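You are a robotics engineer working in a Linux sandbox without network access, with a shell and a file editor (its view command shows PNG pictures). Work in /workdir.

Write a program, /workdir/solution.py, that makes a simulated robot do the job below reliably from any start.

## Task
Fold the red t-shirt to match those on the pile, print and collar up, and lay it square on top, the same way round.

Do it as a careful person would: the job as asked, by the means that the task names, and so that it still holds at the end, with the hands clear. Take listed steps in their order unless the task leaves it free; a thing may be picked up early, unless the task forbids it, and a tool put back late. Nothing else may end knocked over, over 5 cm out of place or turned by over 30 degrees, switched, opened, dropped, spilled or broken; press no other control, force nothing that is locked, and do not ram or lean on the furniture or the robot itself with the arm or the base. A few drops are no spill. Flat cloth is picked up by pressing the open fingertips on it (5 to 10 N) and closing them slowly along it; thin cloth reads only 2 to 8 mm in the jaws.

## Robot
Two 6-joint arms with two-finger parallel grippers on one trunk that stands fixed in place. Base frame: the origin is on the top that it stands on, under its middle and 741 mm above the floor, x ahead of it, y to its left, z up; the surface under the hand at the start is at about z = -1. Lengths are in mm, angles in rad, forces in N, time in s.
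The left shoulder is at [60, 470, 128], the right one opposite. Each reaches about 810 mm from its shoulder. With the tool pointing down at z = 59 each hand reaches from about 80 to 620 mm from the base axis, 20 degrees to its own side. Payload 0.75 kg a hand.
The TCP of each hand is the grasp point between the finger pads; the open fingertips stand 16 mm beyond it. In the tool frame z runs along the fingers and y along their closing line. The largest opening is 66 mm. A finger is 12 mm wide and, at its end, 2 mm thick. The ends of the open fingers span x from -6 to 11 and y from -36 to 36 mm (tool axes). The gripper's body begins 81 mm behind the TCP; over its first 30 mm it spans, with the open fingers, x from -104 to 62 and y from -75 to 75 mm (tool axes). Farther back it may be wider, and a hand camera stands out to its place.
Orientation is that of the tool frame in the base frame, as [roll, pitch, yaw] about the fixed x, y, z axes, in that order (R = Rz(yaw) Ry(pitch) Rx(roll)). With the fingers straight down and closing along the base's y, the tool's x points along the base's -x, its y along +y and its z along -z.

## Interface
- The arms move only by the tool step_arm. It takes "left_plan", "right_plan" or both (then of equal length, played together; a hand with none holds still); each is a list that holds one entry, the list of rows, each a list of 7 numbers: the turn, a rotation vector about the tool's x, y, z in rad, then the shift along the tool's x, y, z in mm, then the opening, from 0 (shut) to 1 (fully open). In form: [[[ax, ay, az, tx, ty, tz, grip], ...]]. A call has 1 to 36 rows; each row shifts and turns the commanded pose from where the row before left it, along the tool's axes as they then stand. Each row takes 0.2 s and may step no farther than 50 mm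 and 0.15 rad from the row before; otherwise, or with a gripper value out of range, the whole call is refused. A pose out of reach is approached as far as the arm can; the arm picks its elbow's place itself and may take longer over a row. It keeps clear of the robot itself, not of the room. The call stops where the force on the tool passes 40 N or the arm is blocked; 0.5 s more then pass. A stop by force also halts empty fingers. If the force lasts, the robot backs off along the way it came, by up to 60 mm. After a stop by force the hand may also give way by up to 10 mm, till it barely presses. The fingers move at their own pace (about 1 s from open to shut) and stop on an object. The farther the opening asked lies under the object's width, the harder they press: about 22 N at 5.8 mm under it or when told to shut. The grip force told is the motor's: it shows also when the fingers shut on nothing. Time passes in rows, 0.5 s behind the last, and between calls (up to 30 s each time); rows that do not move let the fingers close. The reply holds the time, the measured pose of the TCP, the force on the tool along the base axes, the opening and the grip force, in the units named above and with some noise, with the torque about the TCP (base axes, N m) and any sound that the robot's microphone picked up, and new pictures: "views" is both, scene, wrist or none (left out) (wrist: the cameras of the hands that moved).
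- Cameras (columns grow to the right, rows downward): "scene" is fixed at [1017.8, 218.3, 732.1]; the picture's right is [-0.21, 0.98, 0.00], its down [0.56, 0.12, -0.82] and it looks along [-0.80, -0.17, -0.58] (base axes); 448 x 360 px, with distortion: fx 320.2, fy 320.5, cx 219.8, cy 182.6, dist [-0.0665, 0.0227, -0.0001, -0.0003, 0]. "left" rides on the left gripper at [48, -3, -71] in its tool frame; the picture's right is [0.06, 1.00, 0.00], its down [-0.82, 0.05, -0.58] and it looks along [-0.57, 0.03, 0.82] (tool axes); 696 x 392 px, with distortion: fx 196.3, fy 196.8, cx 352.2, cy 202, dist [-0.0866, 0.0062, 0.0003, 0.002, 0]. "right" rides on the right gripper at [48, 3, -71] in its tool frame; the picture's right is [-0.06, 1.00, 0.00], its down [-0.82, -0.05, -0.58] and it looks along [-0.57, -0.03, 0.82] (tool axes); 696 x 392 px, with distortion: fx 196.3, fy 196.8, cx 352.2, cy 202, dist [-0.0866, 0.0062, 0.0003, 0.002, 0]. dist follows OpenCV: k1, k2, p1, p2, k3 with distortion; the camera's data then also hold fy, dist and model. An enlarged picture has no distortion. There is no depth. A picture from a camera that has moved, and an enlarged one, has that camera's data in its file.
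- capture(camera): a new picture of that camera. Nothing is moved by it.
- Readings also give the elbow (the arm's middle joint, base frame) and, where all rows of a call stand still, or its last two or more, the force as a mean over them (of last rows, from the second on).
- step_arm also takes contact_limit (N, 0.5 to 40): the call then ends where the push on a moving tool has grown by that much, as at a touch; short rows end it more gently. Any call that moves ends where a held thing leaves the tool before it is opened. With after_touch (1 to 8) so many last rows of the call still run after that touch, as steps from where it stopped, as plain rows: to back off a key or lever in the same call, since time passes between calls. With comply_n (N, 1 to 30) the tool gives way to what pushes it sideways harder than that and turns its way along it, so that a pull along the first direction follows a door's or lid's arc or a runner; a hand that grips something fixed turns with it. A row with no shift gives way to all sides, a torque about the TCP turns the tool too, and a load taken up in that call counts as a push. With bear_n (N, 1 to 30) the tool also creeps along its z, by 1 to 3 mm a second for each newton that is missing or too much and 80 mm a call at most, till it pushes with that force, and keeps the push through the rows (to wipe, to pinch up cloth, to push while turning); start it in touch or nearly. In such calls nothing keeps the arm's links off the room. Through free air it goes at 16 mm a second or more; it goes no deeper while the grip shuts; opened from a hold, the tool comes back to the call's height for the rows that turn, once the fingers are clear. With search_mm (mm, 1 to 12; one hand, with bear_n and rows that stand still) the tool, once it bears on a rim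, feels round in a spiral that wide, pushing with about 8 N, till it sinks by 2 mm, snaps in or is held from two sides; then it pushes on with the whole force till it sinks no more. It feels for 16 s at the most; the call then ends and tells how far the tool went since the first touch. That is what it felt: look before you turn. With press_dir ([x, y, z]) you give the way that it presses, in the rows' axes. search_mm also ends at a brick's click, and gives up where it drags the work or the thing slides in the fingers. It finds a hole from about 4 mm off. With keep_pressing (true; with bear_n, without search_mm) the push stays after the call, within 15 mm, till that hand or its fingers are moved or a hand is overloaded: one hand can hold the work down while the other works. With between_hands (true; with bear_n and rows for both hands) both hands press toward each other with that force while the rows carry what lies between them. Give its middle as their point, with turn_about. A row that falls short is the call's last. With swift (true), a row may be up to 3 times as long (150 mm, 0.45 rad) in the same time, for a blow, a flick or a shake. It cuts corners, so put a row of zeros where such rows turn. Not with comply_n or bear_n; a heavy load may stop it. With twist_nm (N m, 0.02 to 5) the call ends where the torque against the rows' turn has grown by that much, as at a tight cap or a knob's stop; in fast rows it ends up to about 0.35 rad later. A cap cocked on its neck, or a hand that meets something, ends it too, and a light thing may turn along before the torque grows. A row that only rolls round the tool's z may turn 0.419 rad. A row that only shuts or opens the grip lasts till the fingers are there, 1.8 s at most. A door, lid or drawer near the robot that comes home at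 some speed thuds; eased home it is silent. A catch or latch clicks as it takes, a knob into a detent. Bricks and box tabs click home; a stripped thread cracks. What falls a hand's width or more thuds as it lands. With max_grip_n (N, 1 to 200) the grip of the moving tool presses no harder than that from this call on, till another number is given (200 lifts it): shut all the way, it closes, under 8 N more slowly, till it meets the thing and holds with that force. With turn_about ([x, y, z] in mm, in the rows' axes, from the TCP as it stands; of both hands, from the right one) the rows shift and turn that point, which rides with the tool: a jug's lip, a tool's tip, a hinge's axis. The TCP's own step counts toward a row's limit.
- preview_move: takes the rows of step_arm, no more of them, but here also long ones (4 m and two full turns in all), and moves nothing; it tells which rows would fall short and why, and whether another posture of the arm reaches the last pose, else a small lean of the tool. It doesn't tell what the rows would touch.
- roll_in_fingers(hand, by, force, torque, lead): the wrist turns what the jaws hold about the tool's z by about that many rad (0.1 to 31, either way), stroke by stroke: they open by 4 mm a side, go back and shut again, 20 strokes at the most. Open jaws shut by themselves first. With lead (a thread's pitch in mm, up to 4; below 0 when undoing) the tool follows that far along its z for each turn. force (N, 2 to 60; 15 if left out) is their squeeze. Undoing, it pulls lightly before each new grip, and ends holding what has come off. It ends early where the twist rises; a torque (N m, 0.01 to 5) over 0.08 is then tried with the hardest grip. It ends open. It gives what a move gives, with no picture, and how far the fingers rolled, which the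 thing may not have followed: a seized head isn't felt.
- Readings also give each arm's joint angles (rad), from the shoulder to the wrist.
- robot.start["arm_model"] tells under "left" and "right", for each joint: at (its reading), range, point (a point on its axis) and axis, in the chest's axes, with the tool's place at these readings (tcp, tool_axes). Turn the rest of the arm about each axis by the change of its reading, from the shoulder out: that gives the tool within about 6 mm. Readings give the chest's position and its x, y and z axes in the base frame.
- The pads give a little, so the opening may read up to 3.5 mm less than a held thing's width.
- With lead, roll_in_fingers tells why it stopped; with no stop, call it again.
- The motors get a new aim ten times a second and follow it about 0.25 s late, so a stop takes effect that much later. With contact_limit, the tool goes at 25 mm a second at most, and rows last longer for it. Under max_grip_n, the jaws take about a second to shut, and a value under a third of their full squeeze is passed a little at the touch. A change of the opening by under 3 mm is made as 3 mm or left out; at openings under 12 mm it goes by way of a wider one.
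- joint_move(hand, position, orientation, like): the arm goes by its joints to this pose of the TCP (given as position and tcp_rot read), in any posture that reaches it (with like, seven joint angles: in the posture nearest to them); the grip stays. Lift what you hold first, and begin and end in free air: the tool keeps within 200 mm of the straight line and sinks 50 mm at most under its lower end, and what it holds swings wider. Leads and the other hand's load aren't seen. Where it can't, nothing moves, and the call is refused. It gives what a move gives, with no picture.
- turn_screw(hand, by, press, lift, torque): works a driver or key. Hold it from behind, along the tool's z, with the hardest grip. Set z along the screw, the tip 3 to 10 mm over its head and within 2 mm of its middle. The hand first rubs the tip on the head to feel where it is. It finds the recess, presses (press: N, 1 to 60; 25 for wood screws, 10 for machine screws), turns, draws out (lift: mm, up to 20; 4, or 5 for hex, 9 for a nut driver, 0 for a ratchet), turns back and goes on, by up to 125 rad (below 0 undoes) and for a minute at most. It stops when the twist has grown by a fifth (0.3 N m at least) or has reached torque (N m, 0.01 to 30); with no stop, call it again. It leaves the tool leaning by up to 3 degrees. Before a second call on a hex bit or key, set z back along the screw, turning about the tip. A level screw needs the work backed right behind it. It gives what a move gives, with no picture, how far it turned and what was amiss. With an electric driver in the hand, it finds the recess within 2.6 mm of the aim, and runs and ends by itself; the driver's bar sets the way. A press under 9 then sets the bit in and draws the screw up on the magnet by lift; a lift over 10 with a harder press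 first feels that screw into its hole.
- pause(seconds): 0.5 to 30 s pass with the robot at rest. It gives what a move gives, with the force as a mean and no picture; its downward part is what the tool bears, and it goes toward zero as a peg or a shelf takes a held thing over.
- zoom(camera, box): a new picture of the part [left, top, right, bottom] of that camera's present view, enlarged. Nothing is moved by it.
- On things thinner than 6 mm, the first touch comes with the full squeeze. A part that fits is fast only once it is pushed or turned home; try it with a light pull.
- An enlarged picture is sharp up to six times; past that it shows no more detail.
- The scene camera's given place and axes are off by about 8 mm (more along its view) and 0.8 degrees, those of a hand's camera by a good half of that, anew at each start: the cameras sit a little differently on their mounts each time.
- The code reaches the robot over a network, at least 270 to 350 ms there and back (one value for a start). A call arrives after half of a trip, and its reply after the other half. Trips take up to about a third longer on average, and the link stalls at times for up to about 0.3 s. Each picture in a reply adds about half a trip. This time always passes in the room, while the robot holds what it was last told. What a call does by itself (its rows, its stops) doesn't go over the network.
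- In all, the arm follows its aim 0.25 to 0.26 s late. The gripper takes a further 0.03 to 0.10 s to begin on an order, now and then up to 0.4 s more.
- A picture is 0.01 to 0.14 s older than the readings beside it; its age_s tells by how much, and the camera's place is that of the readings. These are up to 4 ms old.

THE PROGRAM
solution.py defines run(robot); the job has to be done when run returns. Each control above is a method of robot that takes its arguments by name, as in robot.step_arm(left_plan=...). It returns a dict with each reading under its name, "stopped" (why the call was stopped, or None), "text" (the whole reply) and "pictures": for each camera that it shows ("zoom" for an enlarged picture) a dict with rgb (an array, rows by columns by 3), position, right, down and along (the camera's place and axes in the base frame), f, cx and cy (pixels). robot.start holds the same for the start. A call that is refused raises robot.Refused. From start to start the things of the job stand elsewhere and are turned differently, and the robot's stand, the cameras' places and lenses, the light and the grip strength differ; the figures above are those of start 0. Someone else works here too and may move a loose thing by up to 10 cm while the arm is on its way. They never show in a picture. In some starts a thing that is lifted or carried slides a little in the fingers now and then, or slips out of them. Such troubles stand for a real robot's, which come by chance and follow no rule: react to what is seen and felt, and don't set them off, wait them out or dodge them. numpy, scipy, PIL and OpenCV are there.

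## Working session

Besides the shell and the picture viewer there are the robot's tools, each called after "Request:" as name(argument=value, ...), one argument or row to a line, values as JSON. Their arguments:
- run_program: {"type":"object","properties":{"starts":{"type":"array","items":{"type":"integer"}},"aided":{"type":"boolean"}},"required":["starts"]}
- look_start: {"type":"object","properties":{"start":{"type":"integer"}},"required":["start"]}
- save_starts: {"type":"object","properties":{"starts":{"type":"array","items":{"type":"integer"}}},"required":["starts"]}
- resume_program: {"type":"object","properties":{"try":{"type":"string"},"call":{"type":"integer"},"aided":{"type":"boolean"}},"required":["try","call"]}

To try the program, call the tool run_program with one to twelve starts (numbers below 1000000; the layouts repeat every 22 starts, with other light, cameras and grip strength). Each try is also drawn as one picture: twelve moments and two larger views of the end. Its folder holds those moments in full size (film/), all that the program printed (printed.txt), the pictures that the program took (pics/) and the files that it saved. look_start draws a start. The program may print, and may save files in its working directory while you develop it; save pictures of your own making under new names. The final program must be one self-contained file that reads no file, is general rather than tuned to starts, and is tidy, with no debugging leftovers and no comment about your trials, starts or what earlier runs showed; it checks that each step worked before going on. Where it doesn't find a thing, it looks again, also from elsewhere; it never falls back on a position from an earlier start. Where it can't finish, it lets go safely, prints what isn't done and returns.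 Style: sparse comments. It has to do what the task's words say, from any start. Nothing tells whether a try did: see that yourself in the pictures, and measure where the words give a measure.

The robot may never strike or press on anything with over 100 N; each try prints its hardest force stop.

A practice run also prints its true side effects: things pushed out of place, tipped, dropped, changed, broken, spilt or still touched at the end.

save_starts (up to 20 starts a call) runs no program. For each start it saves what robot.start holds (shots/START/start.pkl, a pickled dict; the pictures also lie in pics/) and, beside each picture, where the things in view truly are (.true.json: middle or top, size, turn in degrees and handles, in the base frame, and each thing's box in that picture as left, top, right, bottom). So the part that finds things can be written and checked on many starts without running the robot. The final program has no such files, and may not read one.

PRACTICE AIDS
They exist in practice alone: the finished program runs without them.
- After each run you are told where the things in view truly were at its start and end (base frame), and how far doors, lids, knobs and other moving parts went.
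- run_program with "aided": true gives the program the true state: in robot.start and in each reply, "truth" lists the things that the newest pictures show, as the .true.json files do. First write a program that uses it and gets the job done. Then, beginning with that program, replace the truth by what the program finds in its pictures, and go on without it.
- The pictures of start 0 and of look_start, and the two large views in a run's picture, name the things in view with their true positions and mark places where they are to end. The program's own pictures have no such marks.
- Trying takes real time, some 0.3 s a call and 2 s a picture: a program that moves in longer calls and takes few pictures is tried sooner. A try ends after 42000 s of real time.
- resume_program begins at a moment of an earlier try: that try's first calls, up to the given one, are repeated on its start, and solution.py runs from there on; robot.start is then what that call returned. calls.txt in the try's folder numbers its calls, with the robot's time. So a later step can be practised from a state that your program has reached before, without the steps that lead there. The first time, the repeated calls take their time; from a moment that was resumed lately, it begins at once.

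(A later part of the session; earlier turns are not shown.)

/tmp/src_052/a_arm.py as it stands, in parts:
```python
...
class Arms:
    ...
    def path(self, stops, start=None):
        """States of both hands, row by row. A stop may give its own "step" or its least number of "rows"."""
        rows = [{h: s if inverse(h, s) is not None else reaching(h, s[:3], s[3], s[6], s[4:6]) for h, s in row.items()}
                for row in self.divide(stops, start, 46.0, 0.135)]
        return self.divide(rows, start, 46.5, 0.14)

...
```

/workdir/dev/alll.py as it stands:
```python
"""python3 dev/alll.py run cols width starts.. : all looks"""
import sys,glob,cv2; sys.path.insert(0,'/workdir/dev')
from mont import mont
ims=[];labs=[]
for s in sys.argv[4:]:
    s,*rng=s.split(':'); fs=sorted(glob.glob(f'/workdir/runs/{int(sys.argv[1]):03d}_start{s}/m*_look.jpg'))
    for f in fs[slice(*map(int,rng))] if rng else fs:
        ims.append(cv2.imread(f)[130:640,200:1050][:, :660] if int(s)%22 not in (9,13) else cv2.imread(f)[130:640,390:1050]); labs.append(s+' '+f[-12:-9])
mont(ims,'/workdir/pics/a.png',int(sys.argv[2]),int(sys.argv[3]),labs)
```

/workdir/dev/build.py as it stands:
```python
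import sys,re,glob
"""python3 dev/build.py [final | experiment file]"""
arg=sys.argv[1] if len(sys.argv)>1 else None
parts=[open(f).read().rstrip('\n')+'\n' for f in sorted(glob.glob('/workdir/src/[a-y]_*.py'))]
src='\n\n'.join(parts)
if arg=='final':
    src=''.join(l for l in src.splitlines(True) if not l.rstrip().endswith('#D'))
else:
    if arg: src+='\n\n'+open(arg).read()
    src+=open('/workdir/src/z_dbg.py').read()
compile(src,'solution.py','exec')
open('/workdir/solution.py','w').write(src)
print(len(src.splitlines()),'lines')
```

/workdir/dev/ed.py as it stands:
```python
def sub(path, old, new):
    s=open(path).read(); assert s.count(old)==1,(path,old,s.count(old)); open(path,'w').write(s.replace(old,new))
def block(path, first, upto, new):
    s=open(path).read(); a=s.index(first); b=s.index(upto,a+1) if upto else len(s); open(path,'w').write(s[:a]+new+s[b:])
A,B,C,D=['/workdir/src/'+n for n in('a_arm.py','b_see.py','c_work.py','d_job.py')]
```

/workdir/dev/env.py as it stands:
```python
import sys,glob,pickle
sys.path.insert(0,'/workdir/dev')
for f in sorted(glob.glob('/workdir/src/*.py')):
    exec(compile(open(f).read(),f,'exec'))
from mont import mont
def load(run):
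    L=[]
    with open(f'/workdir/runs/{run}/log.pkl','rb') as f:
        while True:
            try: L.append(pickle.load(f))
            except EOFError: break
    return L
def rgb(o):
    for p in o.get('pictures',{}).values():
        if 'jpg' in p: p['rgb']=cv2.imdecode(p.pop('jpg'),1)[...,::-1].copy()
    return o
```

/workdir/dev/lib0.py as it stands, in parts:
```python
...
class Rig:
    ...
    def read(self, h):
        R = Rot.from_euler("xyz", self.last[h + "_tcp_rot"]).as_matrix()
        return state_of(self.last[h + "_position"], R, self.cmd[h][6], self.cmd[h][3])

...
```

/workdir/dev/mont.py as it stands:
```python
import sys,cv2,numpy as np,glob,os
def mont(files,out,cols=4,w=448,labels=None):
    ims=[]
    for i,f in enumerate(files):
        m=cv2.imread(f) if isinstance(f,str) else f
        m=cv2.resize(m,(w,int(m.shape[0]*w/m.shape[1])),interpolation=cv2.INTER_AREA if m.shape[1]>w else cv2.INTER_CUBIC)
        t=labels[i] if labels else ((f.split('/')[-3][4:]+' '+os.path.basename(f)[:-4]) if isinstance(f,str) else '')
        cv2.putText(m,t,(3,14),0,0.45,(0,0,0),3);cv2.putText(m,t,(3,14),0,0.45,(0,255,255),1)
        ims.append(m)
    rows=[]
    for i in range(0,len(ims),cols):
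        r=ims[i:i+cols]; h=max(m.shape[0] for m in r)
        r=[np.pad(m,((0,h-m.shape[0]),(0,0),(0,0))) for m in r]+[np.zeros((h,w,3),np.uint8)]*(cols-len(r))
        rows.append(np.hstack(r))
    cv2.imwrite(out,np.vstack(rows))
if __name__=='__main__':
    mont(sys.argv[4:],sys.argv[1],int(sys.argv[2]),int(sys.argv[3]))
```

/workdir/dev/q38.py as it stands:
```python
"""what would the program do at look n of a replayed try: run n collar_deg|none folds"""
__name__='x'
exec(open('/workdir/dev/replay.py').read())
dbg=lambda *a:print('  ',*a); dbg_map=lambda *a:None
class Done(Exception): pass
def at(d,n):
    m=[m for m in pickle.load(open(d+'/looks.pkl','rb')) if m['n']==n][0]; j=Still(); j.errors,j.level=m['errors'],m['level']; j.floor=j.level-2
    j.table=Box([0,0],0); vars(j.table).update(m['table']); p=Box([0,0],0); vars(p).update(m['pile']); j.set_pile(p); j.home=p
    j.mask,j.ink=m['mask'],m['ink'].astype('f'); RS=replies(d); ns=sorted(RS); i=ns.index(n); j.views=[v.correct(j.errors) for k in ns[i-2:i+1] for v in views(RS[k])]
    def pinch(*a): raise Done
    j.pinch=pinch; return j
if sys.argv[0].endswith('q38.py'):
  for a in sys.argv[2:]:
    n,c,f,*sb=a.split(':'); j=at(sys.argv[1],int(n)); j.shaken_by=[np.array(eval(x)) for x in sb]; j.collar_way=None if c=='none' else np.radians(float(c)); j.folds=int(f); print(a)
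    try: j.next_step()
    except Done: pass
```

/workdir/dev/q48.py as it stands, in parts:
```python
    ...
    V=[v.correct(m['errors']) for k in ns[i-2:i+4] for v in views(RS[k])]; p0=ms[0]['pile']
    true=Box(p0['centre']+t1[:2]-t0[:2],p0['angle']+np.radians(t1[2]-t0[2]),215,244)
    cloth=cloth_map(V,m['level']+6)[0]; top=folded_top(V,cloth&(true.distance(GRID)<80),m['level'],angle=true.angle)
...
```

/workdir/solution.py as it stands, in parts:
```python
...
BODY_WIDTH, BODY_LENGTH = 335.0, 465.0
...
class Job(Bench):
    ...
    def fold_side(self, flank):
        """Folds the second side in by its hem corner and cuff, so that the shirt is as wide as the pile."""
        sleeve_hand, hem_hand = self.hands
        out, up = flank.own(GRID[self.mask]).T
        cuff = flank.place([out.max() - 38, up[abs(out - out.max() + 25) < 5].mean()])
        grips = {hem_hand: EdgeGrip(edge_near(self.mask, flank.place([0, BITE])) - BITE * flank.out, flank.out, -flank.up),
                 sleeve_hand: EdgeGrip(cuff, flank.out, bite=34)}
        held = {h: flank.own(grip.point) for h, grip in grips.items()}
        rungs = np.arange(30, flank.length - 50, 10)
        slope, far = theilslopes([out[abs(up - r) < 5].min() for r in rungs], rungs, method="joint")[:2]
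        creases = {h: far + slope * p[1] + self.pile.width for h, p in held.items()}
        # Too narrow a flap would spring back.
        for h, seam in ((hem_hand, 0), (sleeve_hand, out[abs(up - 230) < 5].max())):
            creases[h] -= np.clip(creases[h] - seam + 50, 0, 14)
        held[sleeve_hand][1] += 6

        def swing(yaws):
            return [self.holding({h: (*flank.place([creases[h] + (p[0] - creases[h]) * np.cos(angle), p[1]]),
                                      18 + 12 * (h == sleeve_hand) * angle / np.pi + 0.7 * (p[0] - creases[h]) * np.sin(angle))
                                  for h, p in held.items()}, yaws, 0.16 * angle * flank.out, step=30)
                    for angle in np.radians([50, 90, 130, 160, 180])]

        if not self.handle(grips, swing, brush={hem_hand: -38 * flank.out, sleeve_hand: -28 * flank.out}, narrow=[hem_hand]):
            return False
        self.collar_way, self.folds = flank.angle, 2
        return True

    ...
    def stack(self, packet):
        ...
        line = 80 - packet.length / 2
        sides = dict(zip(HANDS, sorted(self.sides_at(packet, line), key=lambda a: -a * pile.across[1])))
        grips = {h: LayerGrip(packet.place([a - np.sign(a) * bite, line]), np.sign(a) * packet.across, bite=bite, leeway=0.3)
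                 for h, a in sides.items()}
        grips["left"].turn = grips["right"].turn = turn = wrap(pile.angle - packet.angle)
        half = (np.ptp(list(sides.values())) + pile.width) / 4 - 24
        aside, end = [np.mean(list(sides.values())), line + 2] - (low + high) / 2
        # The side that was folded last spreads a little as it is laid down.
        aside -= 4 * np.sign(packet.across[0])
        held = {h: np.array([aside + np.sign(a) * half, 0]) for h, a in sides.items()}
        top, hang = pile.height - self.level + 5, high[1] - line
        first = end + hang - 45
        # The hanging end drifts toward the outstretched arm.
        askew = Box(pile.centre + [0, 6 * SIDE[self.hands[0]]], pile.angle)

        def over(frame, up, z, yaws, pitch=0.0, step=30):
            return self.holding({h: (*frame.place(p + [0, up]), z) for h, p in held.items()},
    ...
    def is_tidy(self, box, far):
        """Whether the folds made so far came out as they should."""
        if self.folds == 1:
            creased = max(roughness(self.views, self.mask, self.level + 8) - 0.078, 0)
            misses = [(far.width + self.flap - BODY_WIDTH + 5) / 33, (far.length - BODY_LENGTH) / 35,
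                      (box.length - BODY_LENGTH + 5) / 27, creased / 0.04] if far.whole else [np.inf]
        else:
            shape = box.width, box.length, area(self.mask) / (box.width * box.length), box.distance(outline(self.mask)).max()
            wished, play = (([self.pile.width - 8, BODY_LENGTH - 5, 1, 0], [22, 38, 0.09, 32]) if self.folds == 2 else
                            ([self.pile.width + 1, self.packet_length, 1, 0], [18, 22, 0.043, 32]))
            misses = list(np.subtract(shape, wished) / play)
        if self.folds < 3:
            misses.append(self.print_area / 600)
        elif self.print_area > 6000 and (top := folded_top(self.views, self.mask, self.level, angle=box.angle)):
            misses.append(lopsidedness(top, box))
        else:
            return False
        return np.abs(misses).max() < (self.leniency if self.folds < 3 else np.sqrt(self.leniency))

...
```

Request:
run_program(
  starts=[2277,2278,2280,2281,2282,2283,2284,2285,2286,2287,2297],
)

```text
start 2277: the program ran to its end; ended at 375 s after 102 calls; force stops 0; side effects: none; picture: runs/052_start2277/film.png
truly, at the start (base frame, mm): red t-shirt middle [331.0, -61.0, 21.0], its own corners (two of the hem, then the upper outer ends) [[411.0, -61.0, -7.0], [334.0, -30.0, -4.0], [320.0, 25.0, -8.0], [407.0, -133.0, -8.0]], the middle of its top edge [229.0, -63.0, 0.0], 18% lying open
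truly, at the end (base frame, mm): red t-shirt middle [336.0, 453.0, 46.0], its own corners (two of the hem, then the upper outer ends) [[258.0, 430.0, 41.0], [274.0, 538.0, 46.0], [319.0, 479.0, 43.0], [305.0, 364.0, 41.0]], the middle of its top edge [205.0, 469.0, 34.0], 31% lying open; folded red t-shirt middle [322.0, 446.0, 22.0], turned 88.0 degrees; folded red t-shirt middle [315.0, 456.0, 1.0], turned 88.0 degrees
The shirt lies folded on the pile.

start 2278: the program ran to its end; ended at 383 s after 99 calls; force stops 0; side effects: none; picture: runs/052_start2278/film.png
truly, at the start (base frame, mm): red t-shirt middle [349.0, -24.0, 28.0], its own corners (two of the hem, then the upper outer ends) [[422.0, -59.0, 0.0], [366.0, 2.0, 3.0], [377.0, 58.0, -1.0], [387.0, -122.0, -1.0]], the middle of its top edge [257.0, 19.0, 8.0], 18% lying open; folded red t-shirt middle [352.0, 441.0, 30.0], turned 87.0 degrees
truly, at the end (base frame, mm): red t-shirt middle [363.0, 444.0, 54.0], its own corners (two of the hem, then the upper outer ends) [[287.0, 405.0, 59.0], [310.0, 515.0, 50.0], [356.0, 527.0, 52.0], [333.0, 356.0, 59.0]], the middle of its top edge [232.0, 434.0, 38.0], 31% lying open; folded red t-shirt middle [356.0, 440.0, 30.0], turned 86.0 degrees; folded red t-shirt middle [348.0, 443.0, 9.0], turned 85.0 degrees
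The shirt lies folded on the pile.

start 2280: the program ran to its end; ended at 466 s after 128 calls; force stops 0; side effects: none; picture: runs/052_start2280/film.png
truly, at the start (base frame, mm): red t-shirt middle [228.0, -171.0, 21.0], its own corners (two of the hem, then the upper outer ends) [[307.0, -158.0, -7.0], [227.0, -140.0, -4.0], [205.0, -87.0, -8.0], [314.0, -230.0, -8.0]], the middle of its top edge [127.0, -188.0, 1.0], 18% lying open; folded red t-shirt middle [230.0, 196.0, 23.0], turned 60.0 degrees; folded red t-shirt middle [220.0, 193.0, 2.0], turned 57.0 degrees
truly, at the end (base frame, mm): red t-shirt middle [263.0, 192.0, 47.0], its own corners (two of the hem, then the upper outer ends) [[172.0, 173.0, 38.0], [223.0, 274.0, 42.0], [305.0, 286.0, 47.0], [223.0, 125.0, 43.0]], the middle of its top edge [142.0, 239.0, 33.0], 31% lying open; folded red t-shirt middle [254.0, 191.0, 23.0], turned 64.0 degrees; folded red t-shirt middle [247.0, 195.0, 2.0], turned 62.0 degrees
The shirt lies folded on the pile.

start 2281: the program ran to its end; ended at 886 s after 224 calls; force stops 0; side effects: none; picture: runs/052_start2281/film.png
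truly, at the start (base frame, mm): red t-shirt middle [323.0, -111.0, 29.0], its own corners (two of the hem, then the upper outer ends) [[402.0, -128.0, 1.0], [333.0, -82.0, 4.0], [332.0, -25.0, 1.0], [383.0, -198.0, 1.0]], the middle of its top edge [223.0, -91.0, 9.0], 18% lying open
truly, at the end (base frame, mm): red t-shirt middle [397.0, 467.0, 55.0], its own corners (two of the hem, then the upper outer ends) [[293.0, 396.0, 48.0], [337.0, 546.0, 49.0], [332.0, 482.0, 54.0], [425.0, 379.0, 58.0]], the middle of its top edge [266.0, 461.0, 33.0], 31% lying open; folded red t-shirt middle [391.0, 458.0, 31.0], turned 86.0 degrees; folded red t-shirt middle [383.0, 466.0, 10.0], turned 85.0 degrees
Setback: the right hand does not hold the cloth.
The shirt lies folded on the pile.

start 2282: the program ran to its end; ended at 390 s after 103 calls; force stops 0; side effects: none; picture: runs/052_start2282/film.png
truly, at the start (base frame, mm): red t-shirt middle [402.0, -169.0, 24.0], its own corners (two of the hem, then the upper outer ends) [[480.0, -190.0, -4.0], [413.0, -141.0, -1.0], [414.0, -84.0, -5.0], [458.0, -259.0, -5.0]], the middle of its top edge [303.0, -145.0, 3.0], 17% lying open; folded red t-shirt middle [349.0, 290.0, 25.0], turned 67.0 degrees; folded red t-shirt middle [339.0, 287.0, 4.0], turned 64.0 degrees
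truly, at the end (base frame, mm): red t-shirt middle [356.0, 278.0, 50.0], its own corners (two of the hem, then the upper outer ends) [[273.0, 299.0, 43.0], [317.0, 356.0, 41.0], [299.0, 278.0, 57.0], [294.0, 198.0, 41.0]], the middle of its top edge [242.0, 337.0, 36.0], 28% lying open; folded red t-shirt middle [350.0, 285.0, 25.0], turned 63.0 degrees; folded red t-shirt middle [343.0, 285.0, 4.0], turned 61.0 degrees
The shirt lies folded on the pile.

start 2283: the program ran to its end; ended at 373 s after 99 calls; force stops 0; side effects: none; picture: runs/052_start2283/film.png
truly, at the start (base frame, mm): red t-shirt middle [269.0, -83.0, 24.0], its own corners (two of the hem, then the upper outer ends) [[330.0, -135.0, -5.0], [292.0, -62.0, -2.0], [317.0, -11.0, -5.0], [280.0, -187.0, -5.0]], the middle of its top edge [191.0, -18.0, 3.0], 18% lying open; folded red t-shirt middle [337.0, 330.0, 25.0], turned 67.0 degrees; folded red t-shirt middle [327.0, 330.0, 4.0], turned 64.0 degrees
truly, at the end (base frame, mm): red t-shirt middle [343.0, 326.0, 48.0], its own corners (two of the hem, then the upper outer ends) [[258.0, 316.0, 44.0], [320.0, 413.0, 50.0], [288.0, 327.0, 41.0], [291.0, 289.0, 44.0]], the middle of its top edge [230.0, 384.0, 36.0], 30% lying open; folded red t-shirt middle [335.0, 328.0, 25.0], turned 65.0 degrees; folded red t-shirt middle [327.0, 330.0, 4.0], turned 63.0 degrees
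The shirt lies folded on the pile.

start 2284: the program ran to its end; ended at 364 s after 99 calls; force stops 0; side effects: none; picture: runs/052_start2284/film.png
truly, at the start (base frame, mm): red t-shirt middle [410.0, -240.0, 20.0], its own corners (two of the hem, then the upper outer ends) [[484.0, -270.0, -8.0], [424.0, -213.0, -5.0], [432.0, -157.0, -9.0], [454.0, -335.0, -9.0]], the middle of its top edge [314.0, -204.0, -1.0], 18% lying open; folded red t-shirt middle [294.0, 278.0, 21.0], turned 107.0 degrees; folded red t-shirt middle [284.0, 264.0, 0.0], turned 105.0 degrees
truly, at the end (base frame, mm): red t-shirt middle [298.0, 280.0, 44.0], its own corners (two of the hem, then the upper outer ends) [[233.0, 227.0, 45.0], [224.0, 325.0, 42.0], [251.0, 245.0, 59.0], [266.0, 260.0, 37.0]], the middle of its top edge [174.0, 251.0, 24.0], 30% lying open; folded red t-shirt middle [301.0, 275.0, 21.0], turned 106.0 degrees; folded red t-shirt middle [289.0, 267.0, 0.0], turned 103.0 degrees
The shirt lies folded on the pile.

start 2285: the program ran to its end; ended at 407 s after 112 calls; force stops 0; side effects: none; picture: runs/052_start2285/film.png
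truly, at the start (base frame, mm): red t-shirt middle [260.0, -254.0, 23.0], its own corners (two of the hem, then the upper outer ends) [[336.0, -279.0, -5.0], [273.0, -226.0, -2.0], [278.0, -169.0, -6.0], [309.0, -346.0, -6.0]], the middle of its top edge [163.0, -222.0, 2.0], 18% lying open; folded red t-shirt middle [285.0, 202.0, 24.0], turned 120.0 degrees; folded red t-shirt middle [279.0, 194.0, 3.0], turned 117.0 degrees
truly, at the end (base frame, mm): red t-shirt middle [297.0, 187.0, 49.0], its own corners (two of the hem, then the upper outer ends) [[259.0, 106.0, 46.0], [223.0, 207.0, 53.0], [265.0, 138.0, 52.0], [303.0, 127.0, 59.0]], the middle of its top edge [188.0, 138.0, 36.0], 30% lying open; folded red t-shirt middle [285.0, 189.0, 24.0], turned 115.0 degrees; folded red t-shirt middle [273.0, 187.0, 3.0], turned 112.0 degrees
The shirt lies folded on the pile.

start 2286: the program ran to its end; ended at 375 s after 103 calls; force stops 0; side effects: none; picture: runs/052_start2286/film.png
truly, at the start (base frame, mm): red t-shirt middle [294.0, -167.0, 21.0], its own corners (two of the hem, then the upper outer ends) [[375.0, -167.0, -7.0], [298.0, -137.0, -5.0], [283.0, -82.0, -8.0], [371.0, -239.0, -8.0]], the middle of its top edge [192.0, -170.0, 0.0], 18% lying open; folded red t-shirt middle [272.0, 302.0, 22.0], turned 82.0 degrees; folded red t-shirt middle [262.0, 305.0, 1.0], turned 80.0 degrees
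truly, at the end (base frame, mm): red t-shirt middle [297.0, 292.0, 46.0], its own corners (two of the hem, then the upper outer ends) [[228.0, 260.0, 45.0], [256.0, 356.0, 37.0], [214.0, 308.0, 40.0], [262.0, 219.0, 42.0]], the middle of its top edge [169.0, 301.0, 31.0], 32% lying open; folded red t-shirt middle [293.0, 303.0, 22.0], turned 78.0 degrees; folded red t-shirt middle [284.0, 311.0, 1.0], turned 76.0 degrees
The shirt lies folded on the pile.

start 2287: the program ran to its end; ended at 363 s after 99 calls; force stops 0; side effects: none; picture: runs/052_start2287/film.png
truly, at the start (base frame, mm): red t-shirt middle [387.0, -104.0, 23.0], its own corners (two of the hem, then the upper outer ends) [[450.0, -155.0, -5.0], [409.0, -83.0, -2.0], [433.0, -31.0, -6.0], [402.0, -208.0, -6.0]], the middle of its top edge [307.0, -41.0, 2.0], 18% lying open; folded red t-shirt middle [314.0, 346.0, 24.0], turned 118.0 degrees; folded red t-shirt middle [308.0, 338.0, 3.0], turned 116.0 degrees
truly, at the end (base frame, mm): red t-shirt middle [344.0, 350.0, 47.0], its own corners (two of the hem, then the upper outer ends) [[292.0, 285.0, 43.0], [269.0, 388.0, 39.0], [308.0, 349.0, 42.0], [353.0, 283.0, 48.0]], the middle of its top edge [212.0, 325.0, 35.0], 31% lying open; folded red t-shirt middle [334.0, 339.0, 24.0], turned 101.0 degrees; folded red t-shirt middle [321.0, 338.0, 3.0], turned 100.0 degrees
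The shirt lies folded on the pile.

start 2297: the program ran to its end; ended at 354 s after 95 calls; force stops 1, the hardest at 42 N; side effects: none; picture: runs/052_start2297/film.png
truly, at the start (base frame, mm): red t-shirt middle [117.0, 153.0, 23.0], its own corners (two of the hem, then the upper outer ends) [[39.0, 171.0, -6.0], [107.0, 124.0, -3.0], [108.0, 67.0, -6.0], [59.0, 241.0, -6.0]], the middle of its top edge [217.0, 132.0, 2.0], 18% lying open; folded red t-shirt middle [219.0, -259.0, 24.0], turned -104.0 degrees; folded red t-shirt middle [229.0, -260.0, 3.0], turned -106.0 degrees
truly, at the end (base frame, mm): red t-shirt middle [210.0, -250.0, 48.0], its own corners (two of the hem, then the upper outer ends) [[280.0, -258.0, 48.0], [266.0, -354.0, 37.0], [212.0, -247.0, 41.0], [291.0, -251.0, 43.0]], the middle of its top edge [321.0, -313.0, 36.0], 30% lying open; folded red t-shirt middle [219.0, -259.0, 24.0], turned -104.0 degrees; folded red t-shirt middle [229.0, -260.0, 3.0], turned -107.0 degrees
The shirt lies folded on the pile.
```

```bash
cd /workdir && (python3 dev/replay.py runs/052_start227* runs/052_start228[012] > /tmp/o1 2>&1 & python3 dev/replay.py runs/052_start228[3-7] runs/052_start2297 > /tmp/o2 2>&1; wait); cat /tmp/o1 /tmp/o2; grep TOP runs/052_*/verbose.txt | cut -c15-; for s in 2277 2281; do head -1 runs/052_start$s/verbose.txt; tail -1 runs/052_start$s/verbose.txt; done
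sed -i "s/^    true=Box(p0\['centre'\]+t1/    if not t0.any(): t0=np.r_[p0['centre']+[4,0],np.degrees(p0['angle'])-90]\n&/" dev/q48.py
python3 dev/q48.py 052 2277:0,0,0:322,446,88 2278:352,441,87:356,440,86 2280:230,196,60:254,191,64 2281:0,0,0:391,458,86 2282:349,290,67:350,285,63 2283:337,330,67:335,328,65 2284:294,278,107:301,275,106 2285:285,202,120:285,189,115 2286:272,302,82:293,303,78 2287:314,346,118:334,339,101 2297:219,-259,-104:219,-259,-104
```

```text
2277/verbose.txt:TOP [ 5. -6.] 220 239 1 66 [11. 27.] [ 4. 16. 10.  2.]
2278/verbose.txt:TOP [ 2. -5.] 229 228 2 64 [ 2. 41.] [16. 14.  7. 13.]
2280/verbose.txt:TOP [-3. -7.] 223 230 3 66 [-6. 36.] [14.  5.  8. -0.]
2281/verbose.txt:TOP [ 6. -0.] 231 222 2 66 [17. 36.] [11. 21. -1.  4.]
2282/verbose.txt:TOP [-3. -7.] 205 225 1 66 [-12.  30.] [ 7. -1.  9.  2.]
2283/verbose.txt:TOP [ 4. -2.] 217 234 4 60 [10. 40.] [ 8. 12.  8. 11.]
2284/verbose.txt:TOP [ 3. -1.] 218 223 -2 60 [10. 48.] [ 4. 12.  3.  5.]
2285/verbose.txt:TOP [-7. -4.] 221 233 0 62 [ 4. 42.] [15.  2.  9. 10.]
2286/verbose.txt:TOP [-7. -3.] 222 237 -2 66 [ 1. 50.] [15.  7. 11.  8.]
2287/verbose.txt:TOP [-0. -7.] 220 240 0 64 [ 9. 40.] [ 8. 15. 14.  3.]
2297/verbose.txt:TOP [-8. -6.] 220 231 -1 64 [-11.  25.] [15. -1.  8.  1.]
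look 14 area 29087.5 pile [322. 450.] 179 213 230
look 122 area 0.0 pile [319. 452.] 177 205 228
look 14 area 28637.5 pile [392. 466.] 178 215 224
look 252 area 0.0 pile [387. 467.] 173 204 224
2277 centre [11. -8.] 222x248 0deg beyond [-3. 22. 11.  2.] h 66.0
2278 centre [ 4. -2.] 229x240 1deg beyond [15. 14.  1.  6.] h 70.0
2280 centre [7. 1.] 226x240 4deg beyond [ 3. 13.  1.  8.] h 62.0
2281 centre [14. -2.] 234x239 -1deg beyond [ 2. 27.  2.  2.] h 66.0
2282 centre [ 0. -2.] 210x240 0deg beyond [-0.  1.  2. -0.] h 66.0
2283 centre [ 5. -2.] 219x244 3deg beyond [ 8. 11.  3.  4.] h 62.0
2284 centre [5. 1.] 219x233 -3deg beyond [-2. 12. -3.  7.] h 62.0
2285 centre [-5. -5.] 225x238 1deg beyond [12.  1.  3.  2.] h 62.0
2286 centre [-6. -4.] 226x249 0deg beyond [13.  7.  7. 11.] h 66.0
2287 centre [ 7. -5.] 224x255 2deg beyond [ 3. 20. 11.  6.] h 62.0
2297 centre [-6. -5.] 230x237 2deg beyond [19. 18.  3. -2.] h 64.0
```

View /workdir/pics/a.png

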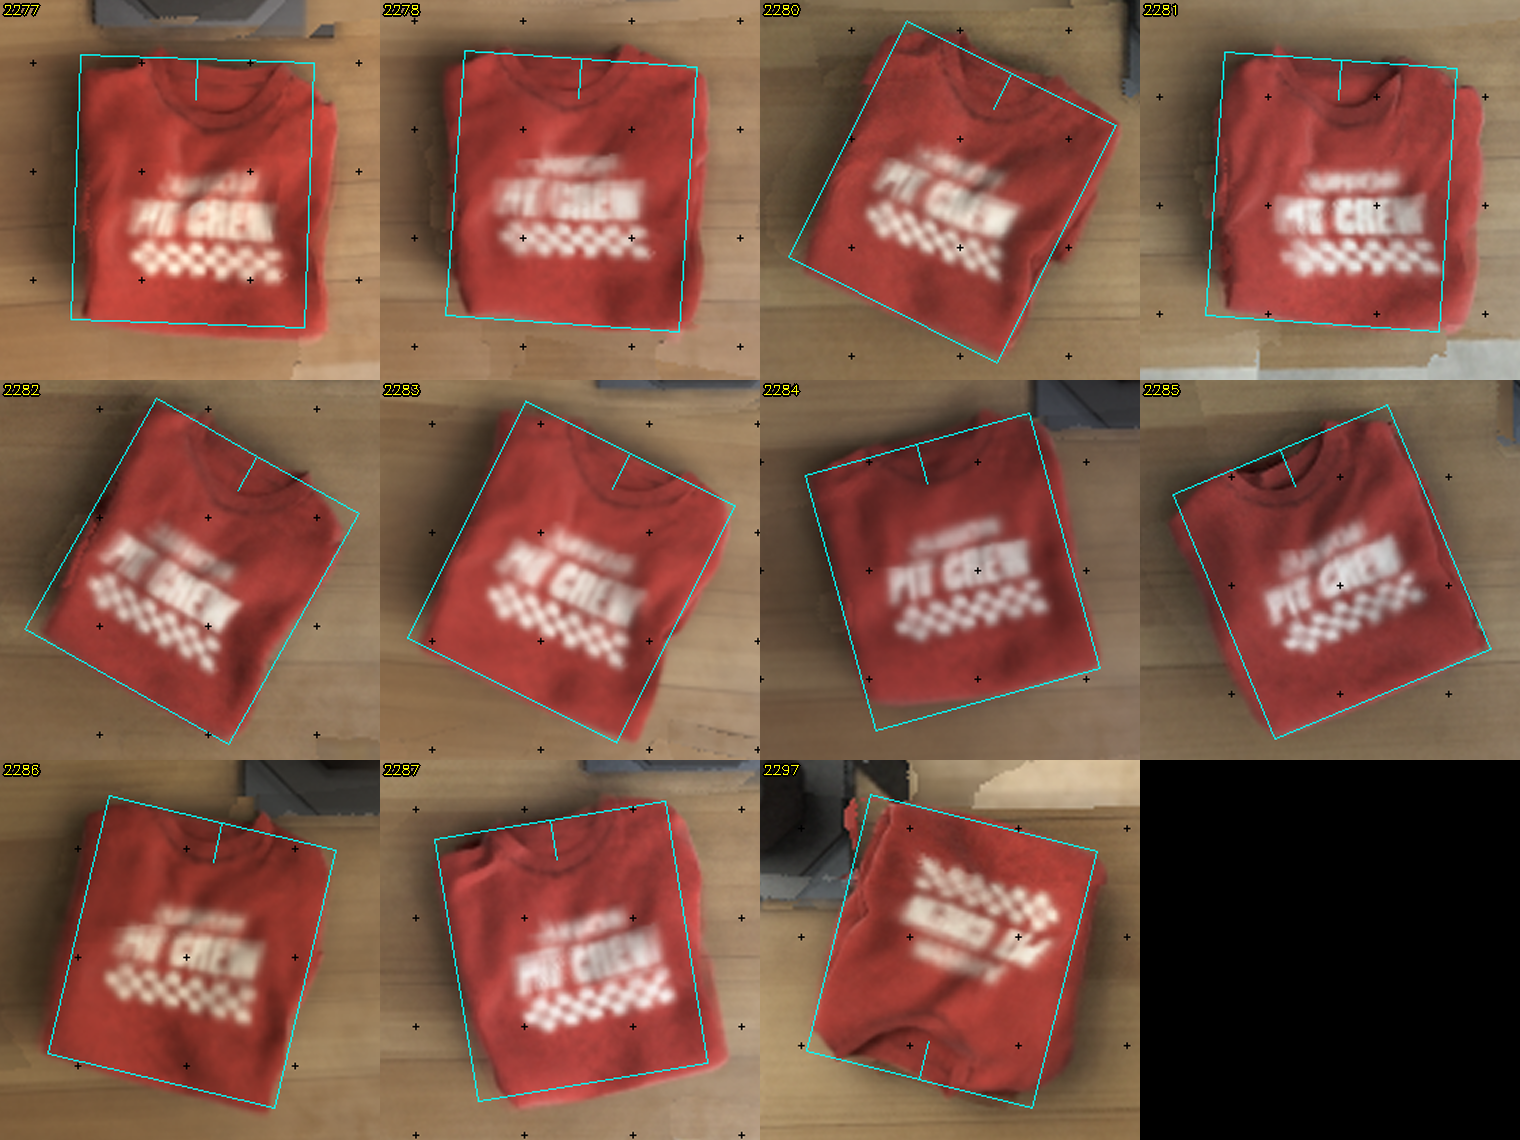

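```bash
cd /workdir && python3 - <<'EOF'
import sys,cv2,glob,json,numpy as np
sys.path.insert(0,'dev')
from mont import mont
E={2277:(322,446),2278:(356,440),2280:(254,191),2281:(391,458),2282:(350,285),2283:(335,328),2284:(301,275),2285:(285,189),2286:(293,303),2287:(334,339),2297:(219,-259)}
ims=[];labs=[]
for s,c in E.items():
    f=sorted(glob.glob(f'runs/052_start{s}/pics/*_scene.png'))[-1]; p=json.load(open(f[:-3]+'json')); d=np.r_[c,35]-p['position']; z=d@p['along']
    u,v=p['cx']+p['f']*(d@p['right'])/z,p['cy']+p['f']*(d@p['down'])/z; r=int(p['f']*200/z)
    im=cv2.copyMakeBorder(cv2.imread(f),400,400,400,400,cv2.BORDER_CONSTANT); u,v=int(u)+400,int(v)+400
    ims.append(im[v-int(r*.8):v+int(r*.8),u-r:u+r]); labs.append(str(s))
mont(ims,'pics/b.png',4,380,labs)
EOF
python3 dev/alll.py 52 7 270 2281
```

```text
(no output)
```

View /workdir/pics/b.png

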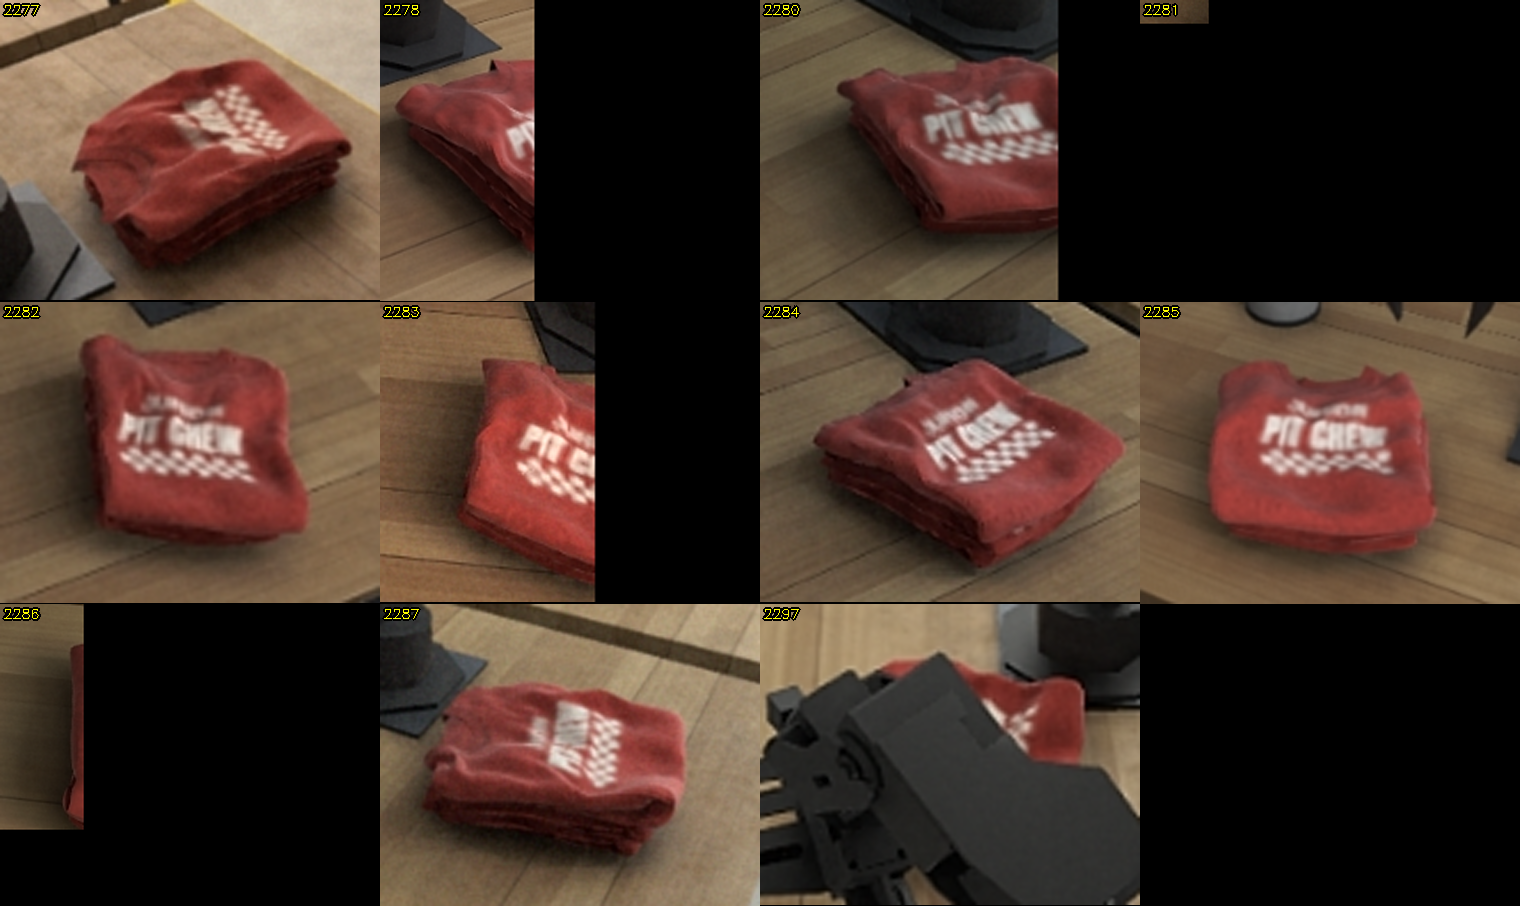

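View /workdir/pics/a.png

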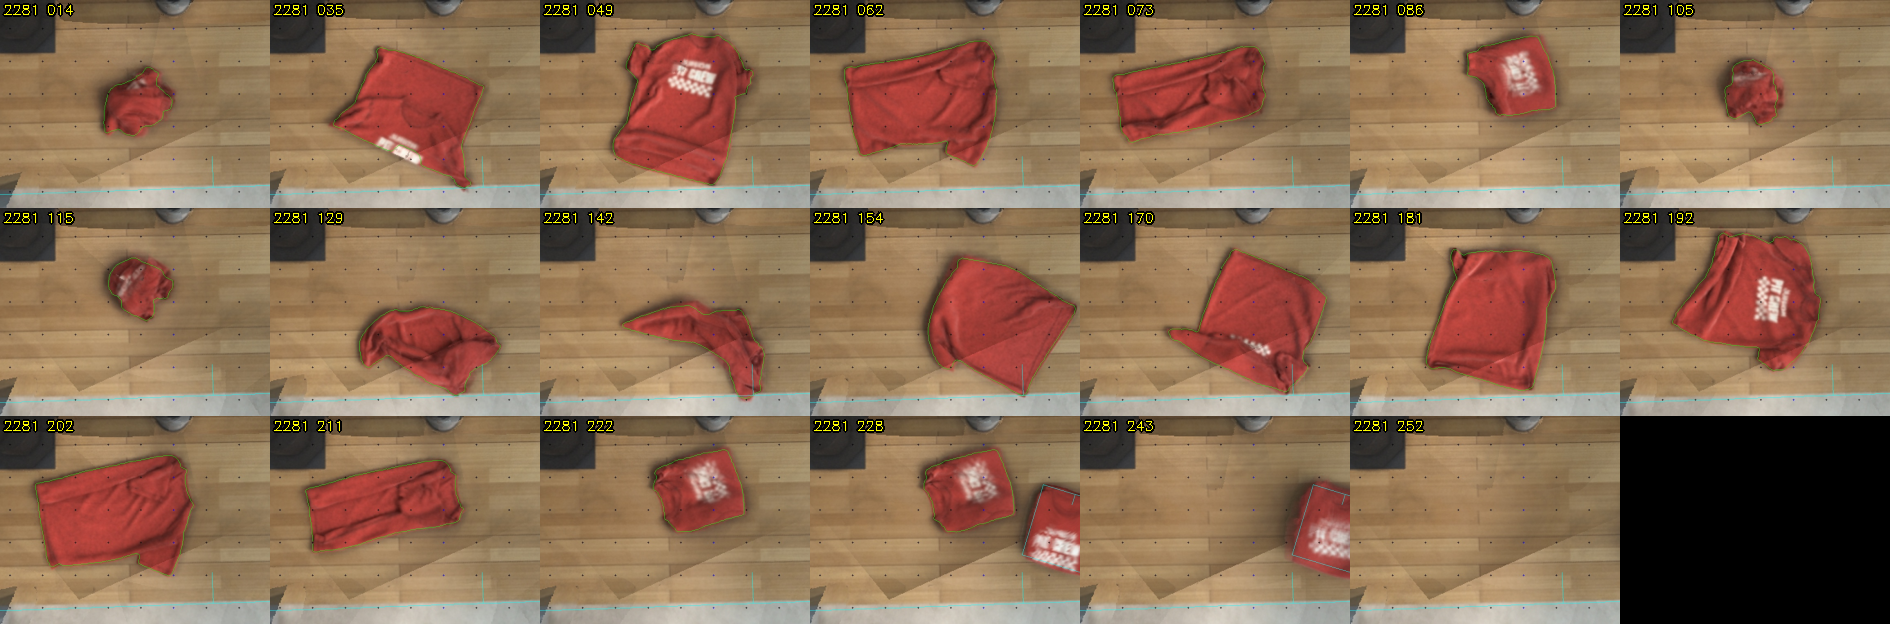

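```bash
cd /workdir && python3 - <<'EOF'
exec(open('dev/ed.py').read())
sub(D,"creases = {h: far + slope * p[1] + self.pile.width for h, p in held.items()}","creases = {h: far + slope * p[1] + self.pile.width - 4 for h, p in held.items()}")
sub(D,"aside -= 4 * np.sign","aside -= 3 * np.sign")
sub(D,"[self.pile.width - 8, BODY_LENGTH - 5, 1, 0], [22, 38","[self.pile.width - 10, BODY_LENGTH - 5, 1, 0], [24, 38")
sub(D,"[self.pile.width + 1, self.packet_length, 1, 0], [18, 22","[self.pile.width - 1, self.packet_length, 1, 0], [19, 22")
EOF
python3 dev/build.py final && awk 'length>128' solution.py | wc -l; grep -c 'dbg\|VAR' solution.py; rm -rf /tmp/src_053; cp -r src /tmp/src_053; cp solution.py /tmp/final_053.py; diff /tmp/final_052.py solution.py | grep '^>'; sed -n 1,30p solution.py; grep -n 'open(\|import\|print(' solution.py
```

```text
1696 lines
0
0
>         creases = {h: far + slope * p[1] + self.pile.width - 4 for h, p in held.items()}
>         aside -= 3 * np.sign(packet.across[0])
>             wished, play = (([self.pile.width - 10, BODY_LENGTH - 5, 1, 0], [24, 38, 0.09, 32]) if self.folds == 2 else
>                             ([self.pile.width - 1, self.packet_length, 1, 0], [19, 22, 0.043, 32]))
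"""Spread a crumpled t-shirt, fold it like those on the pile and lay it on top of them.

Lengths are in mm and angles in rad, in the base frame. A hand's state is the array
[x, y, z, yaw, lean x, lean y, opening] of its fingertips: they point down, turned by yaw, then tipped toward lean.
"""
import contextlib
import itertools

import cv2
import numpy as np
from scipy import ndimage
from scipy.optimize import minimize
from scipy.spatial.transform import Rotation
from scipy.stats import theilslopes

HANDS = ("left", "right")
SIDE = {"left": 1, "right": -1}
SHOULDER = {h: np.array([60.0, 470.0 * SIDE[h], 128.0]) for h in HANDS}
UPPER_ARM, FOREARM, HAND, CRANK = 305.9, 300.0, 216.0, 0.196
STRETCHED = 598.0
JOINT_MIN = np.array([-3.0, -1.75, 0.08, -2.9, 0.2, -2.98])
JOINT_MAX = np.array([3.0, 1.2, 3.05, 2.9, 2.14, 2.98])
FINGERTIP, JAWS = 16.0, 66.0
DOWN = np.diag([-1.0, 1.0, -1.0])
HAND_BALLS = np.array([[0, 25, -26, 16], [0, -25, -26, 16], [0, 35, -71, 28], [0, -35, -71, 28],
                       [0, 50, -116, 32], [0, -50, -116, 32], [36, 0, -116, 30], [-72, 0, -121, 38],
                       [0, 0, -166, 45], [0, 0, -216, 42]], float)
STAND_BALLS = np.array([[0, 0, 20, 58]] + [[0, 0, z, 40 if z < 130 else 25] for z in range(70, 900, 30)]
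                       + [[x, y * side, 15, 35] for side in (1, -1) for along in range(0, 170, 24)
                          for x, y in ((140 - along, 387), (140, 387 + along))], float)
6:import contextlib
7:import itertools
9:import cv2
10:import numpy as np
11:from scipy import ndimage
12:from scipy.optimize import minimize
13:from scipy.spatial.transform import Rotation
14:from scipy.stats import theilslopes
1668:            print(f"Setback: {setback}.")
1679:        print("Not done: the shirt, the pile or room to fold was not found.")
1696:    print("Not done: " + "; ".join(filter(None, undone)) + "." if any(undone) else "The shirt lies folded on the pile.")
```

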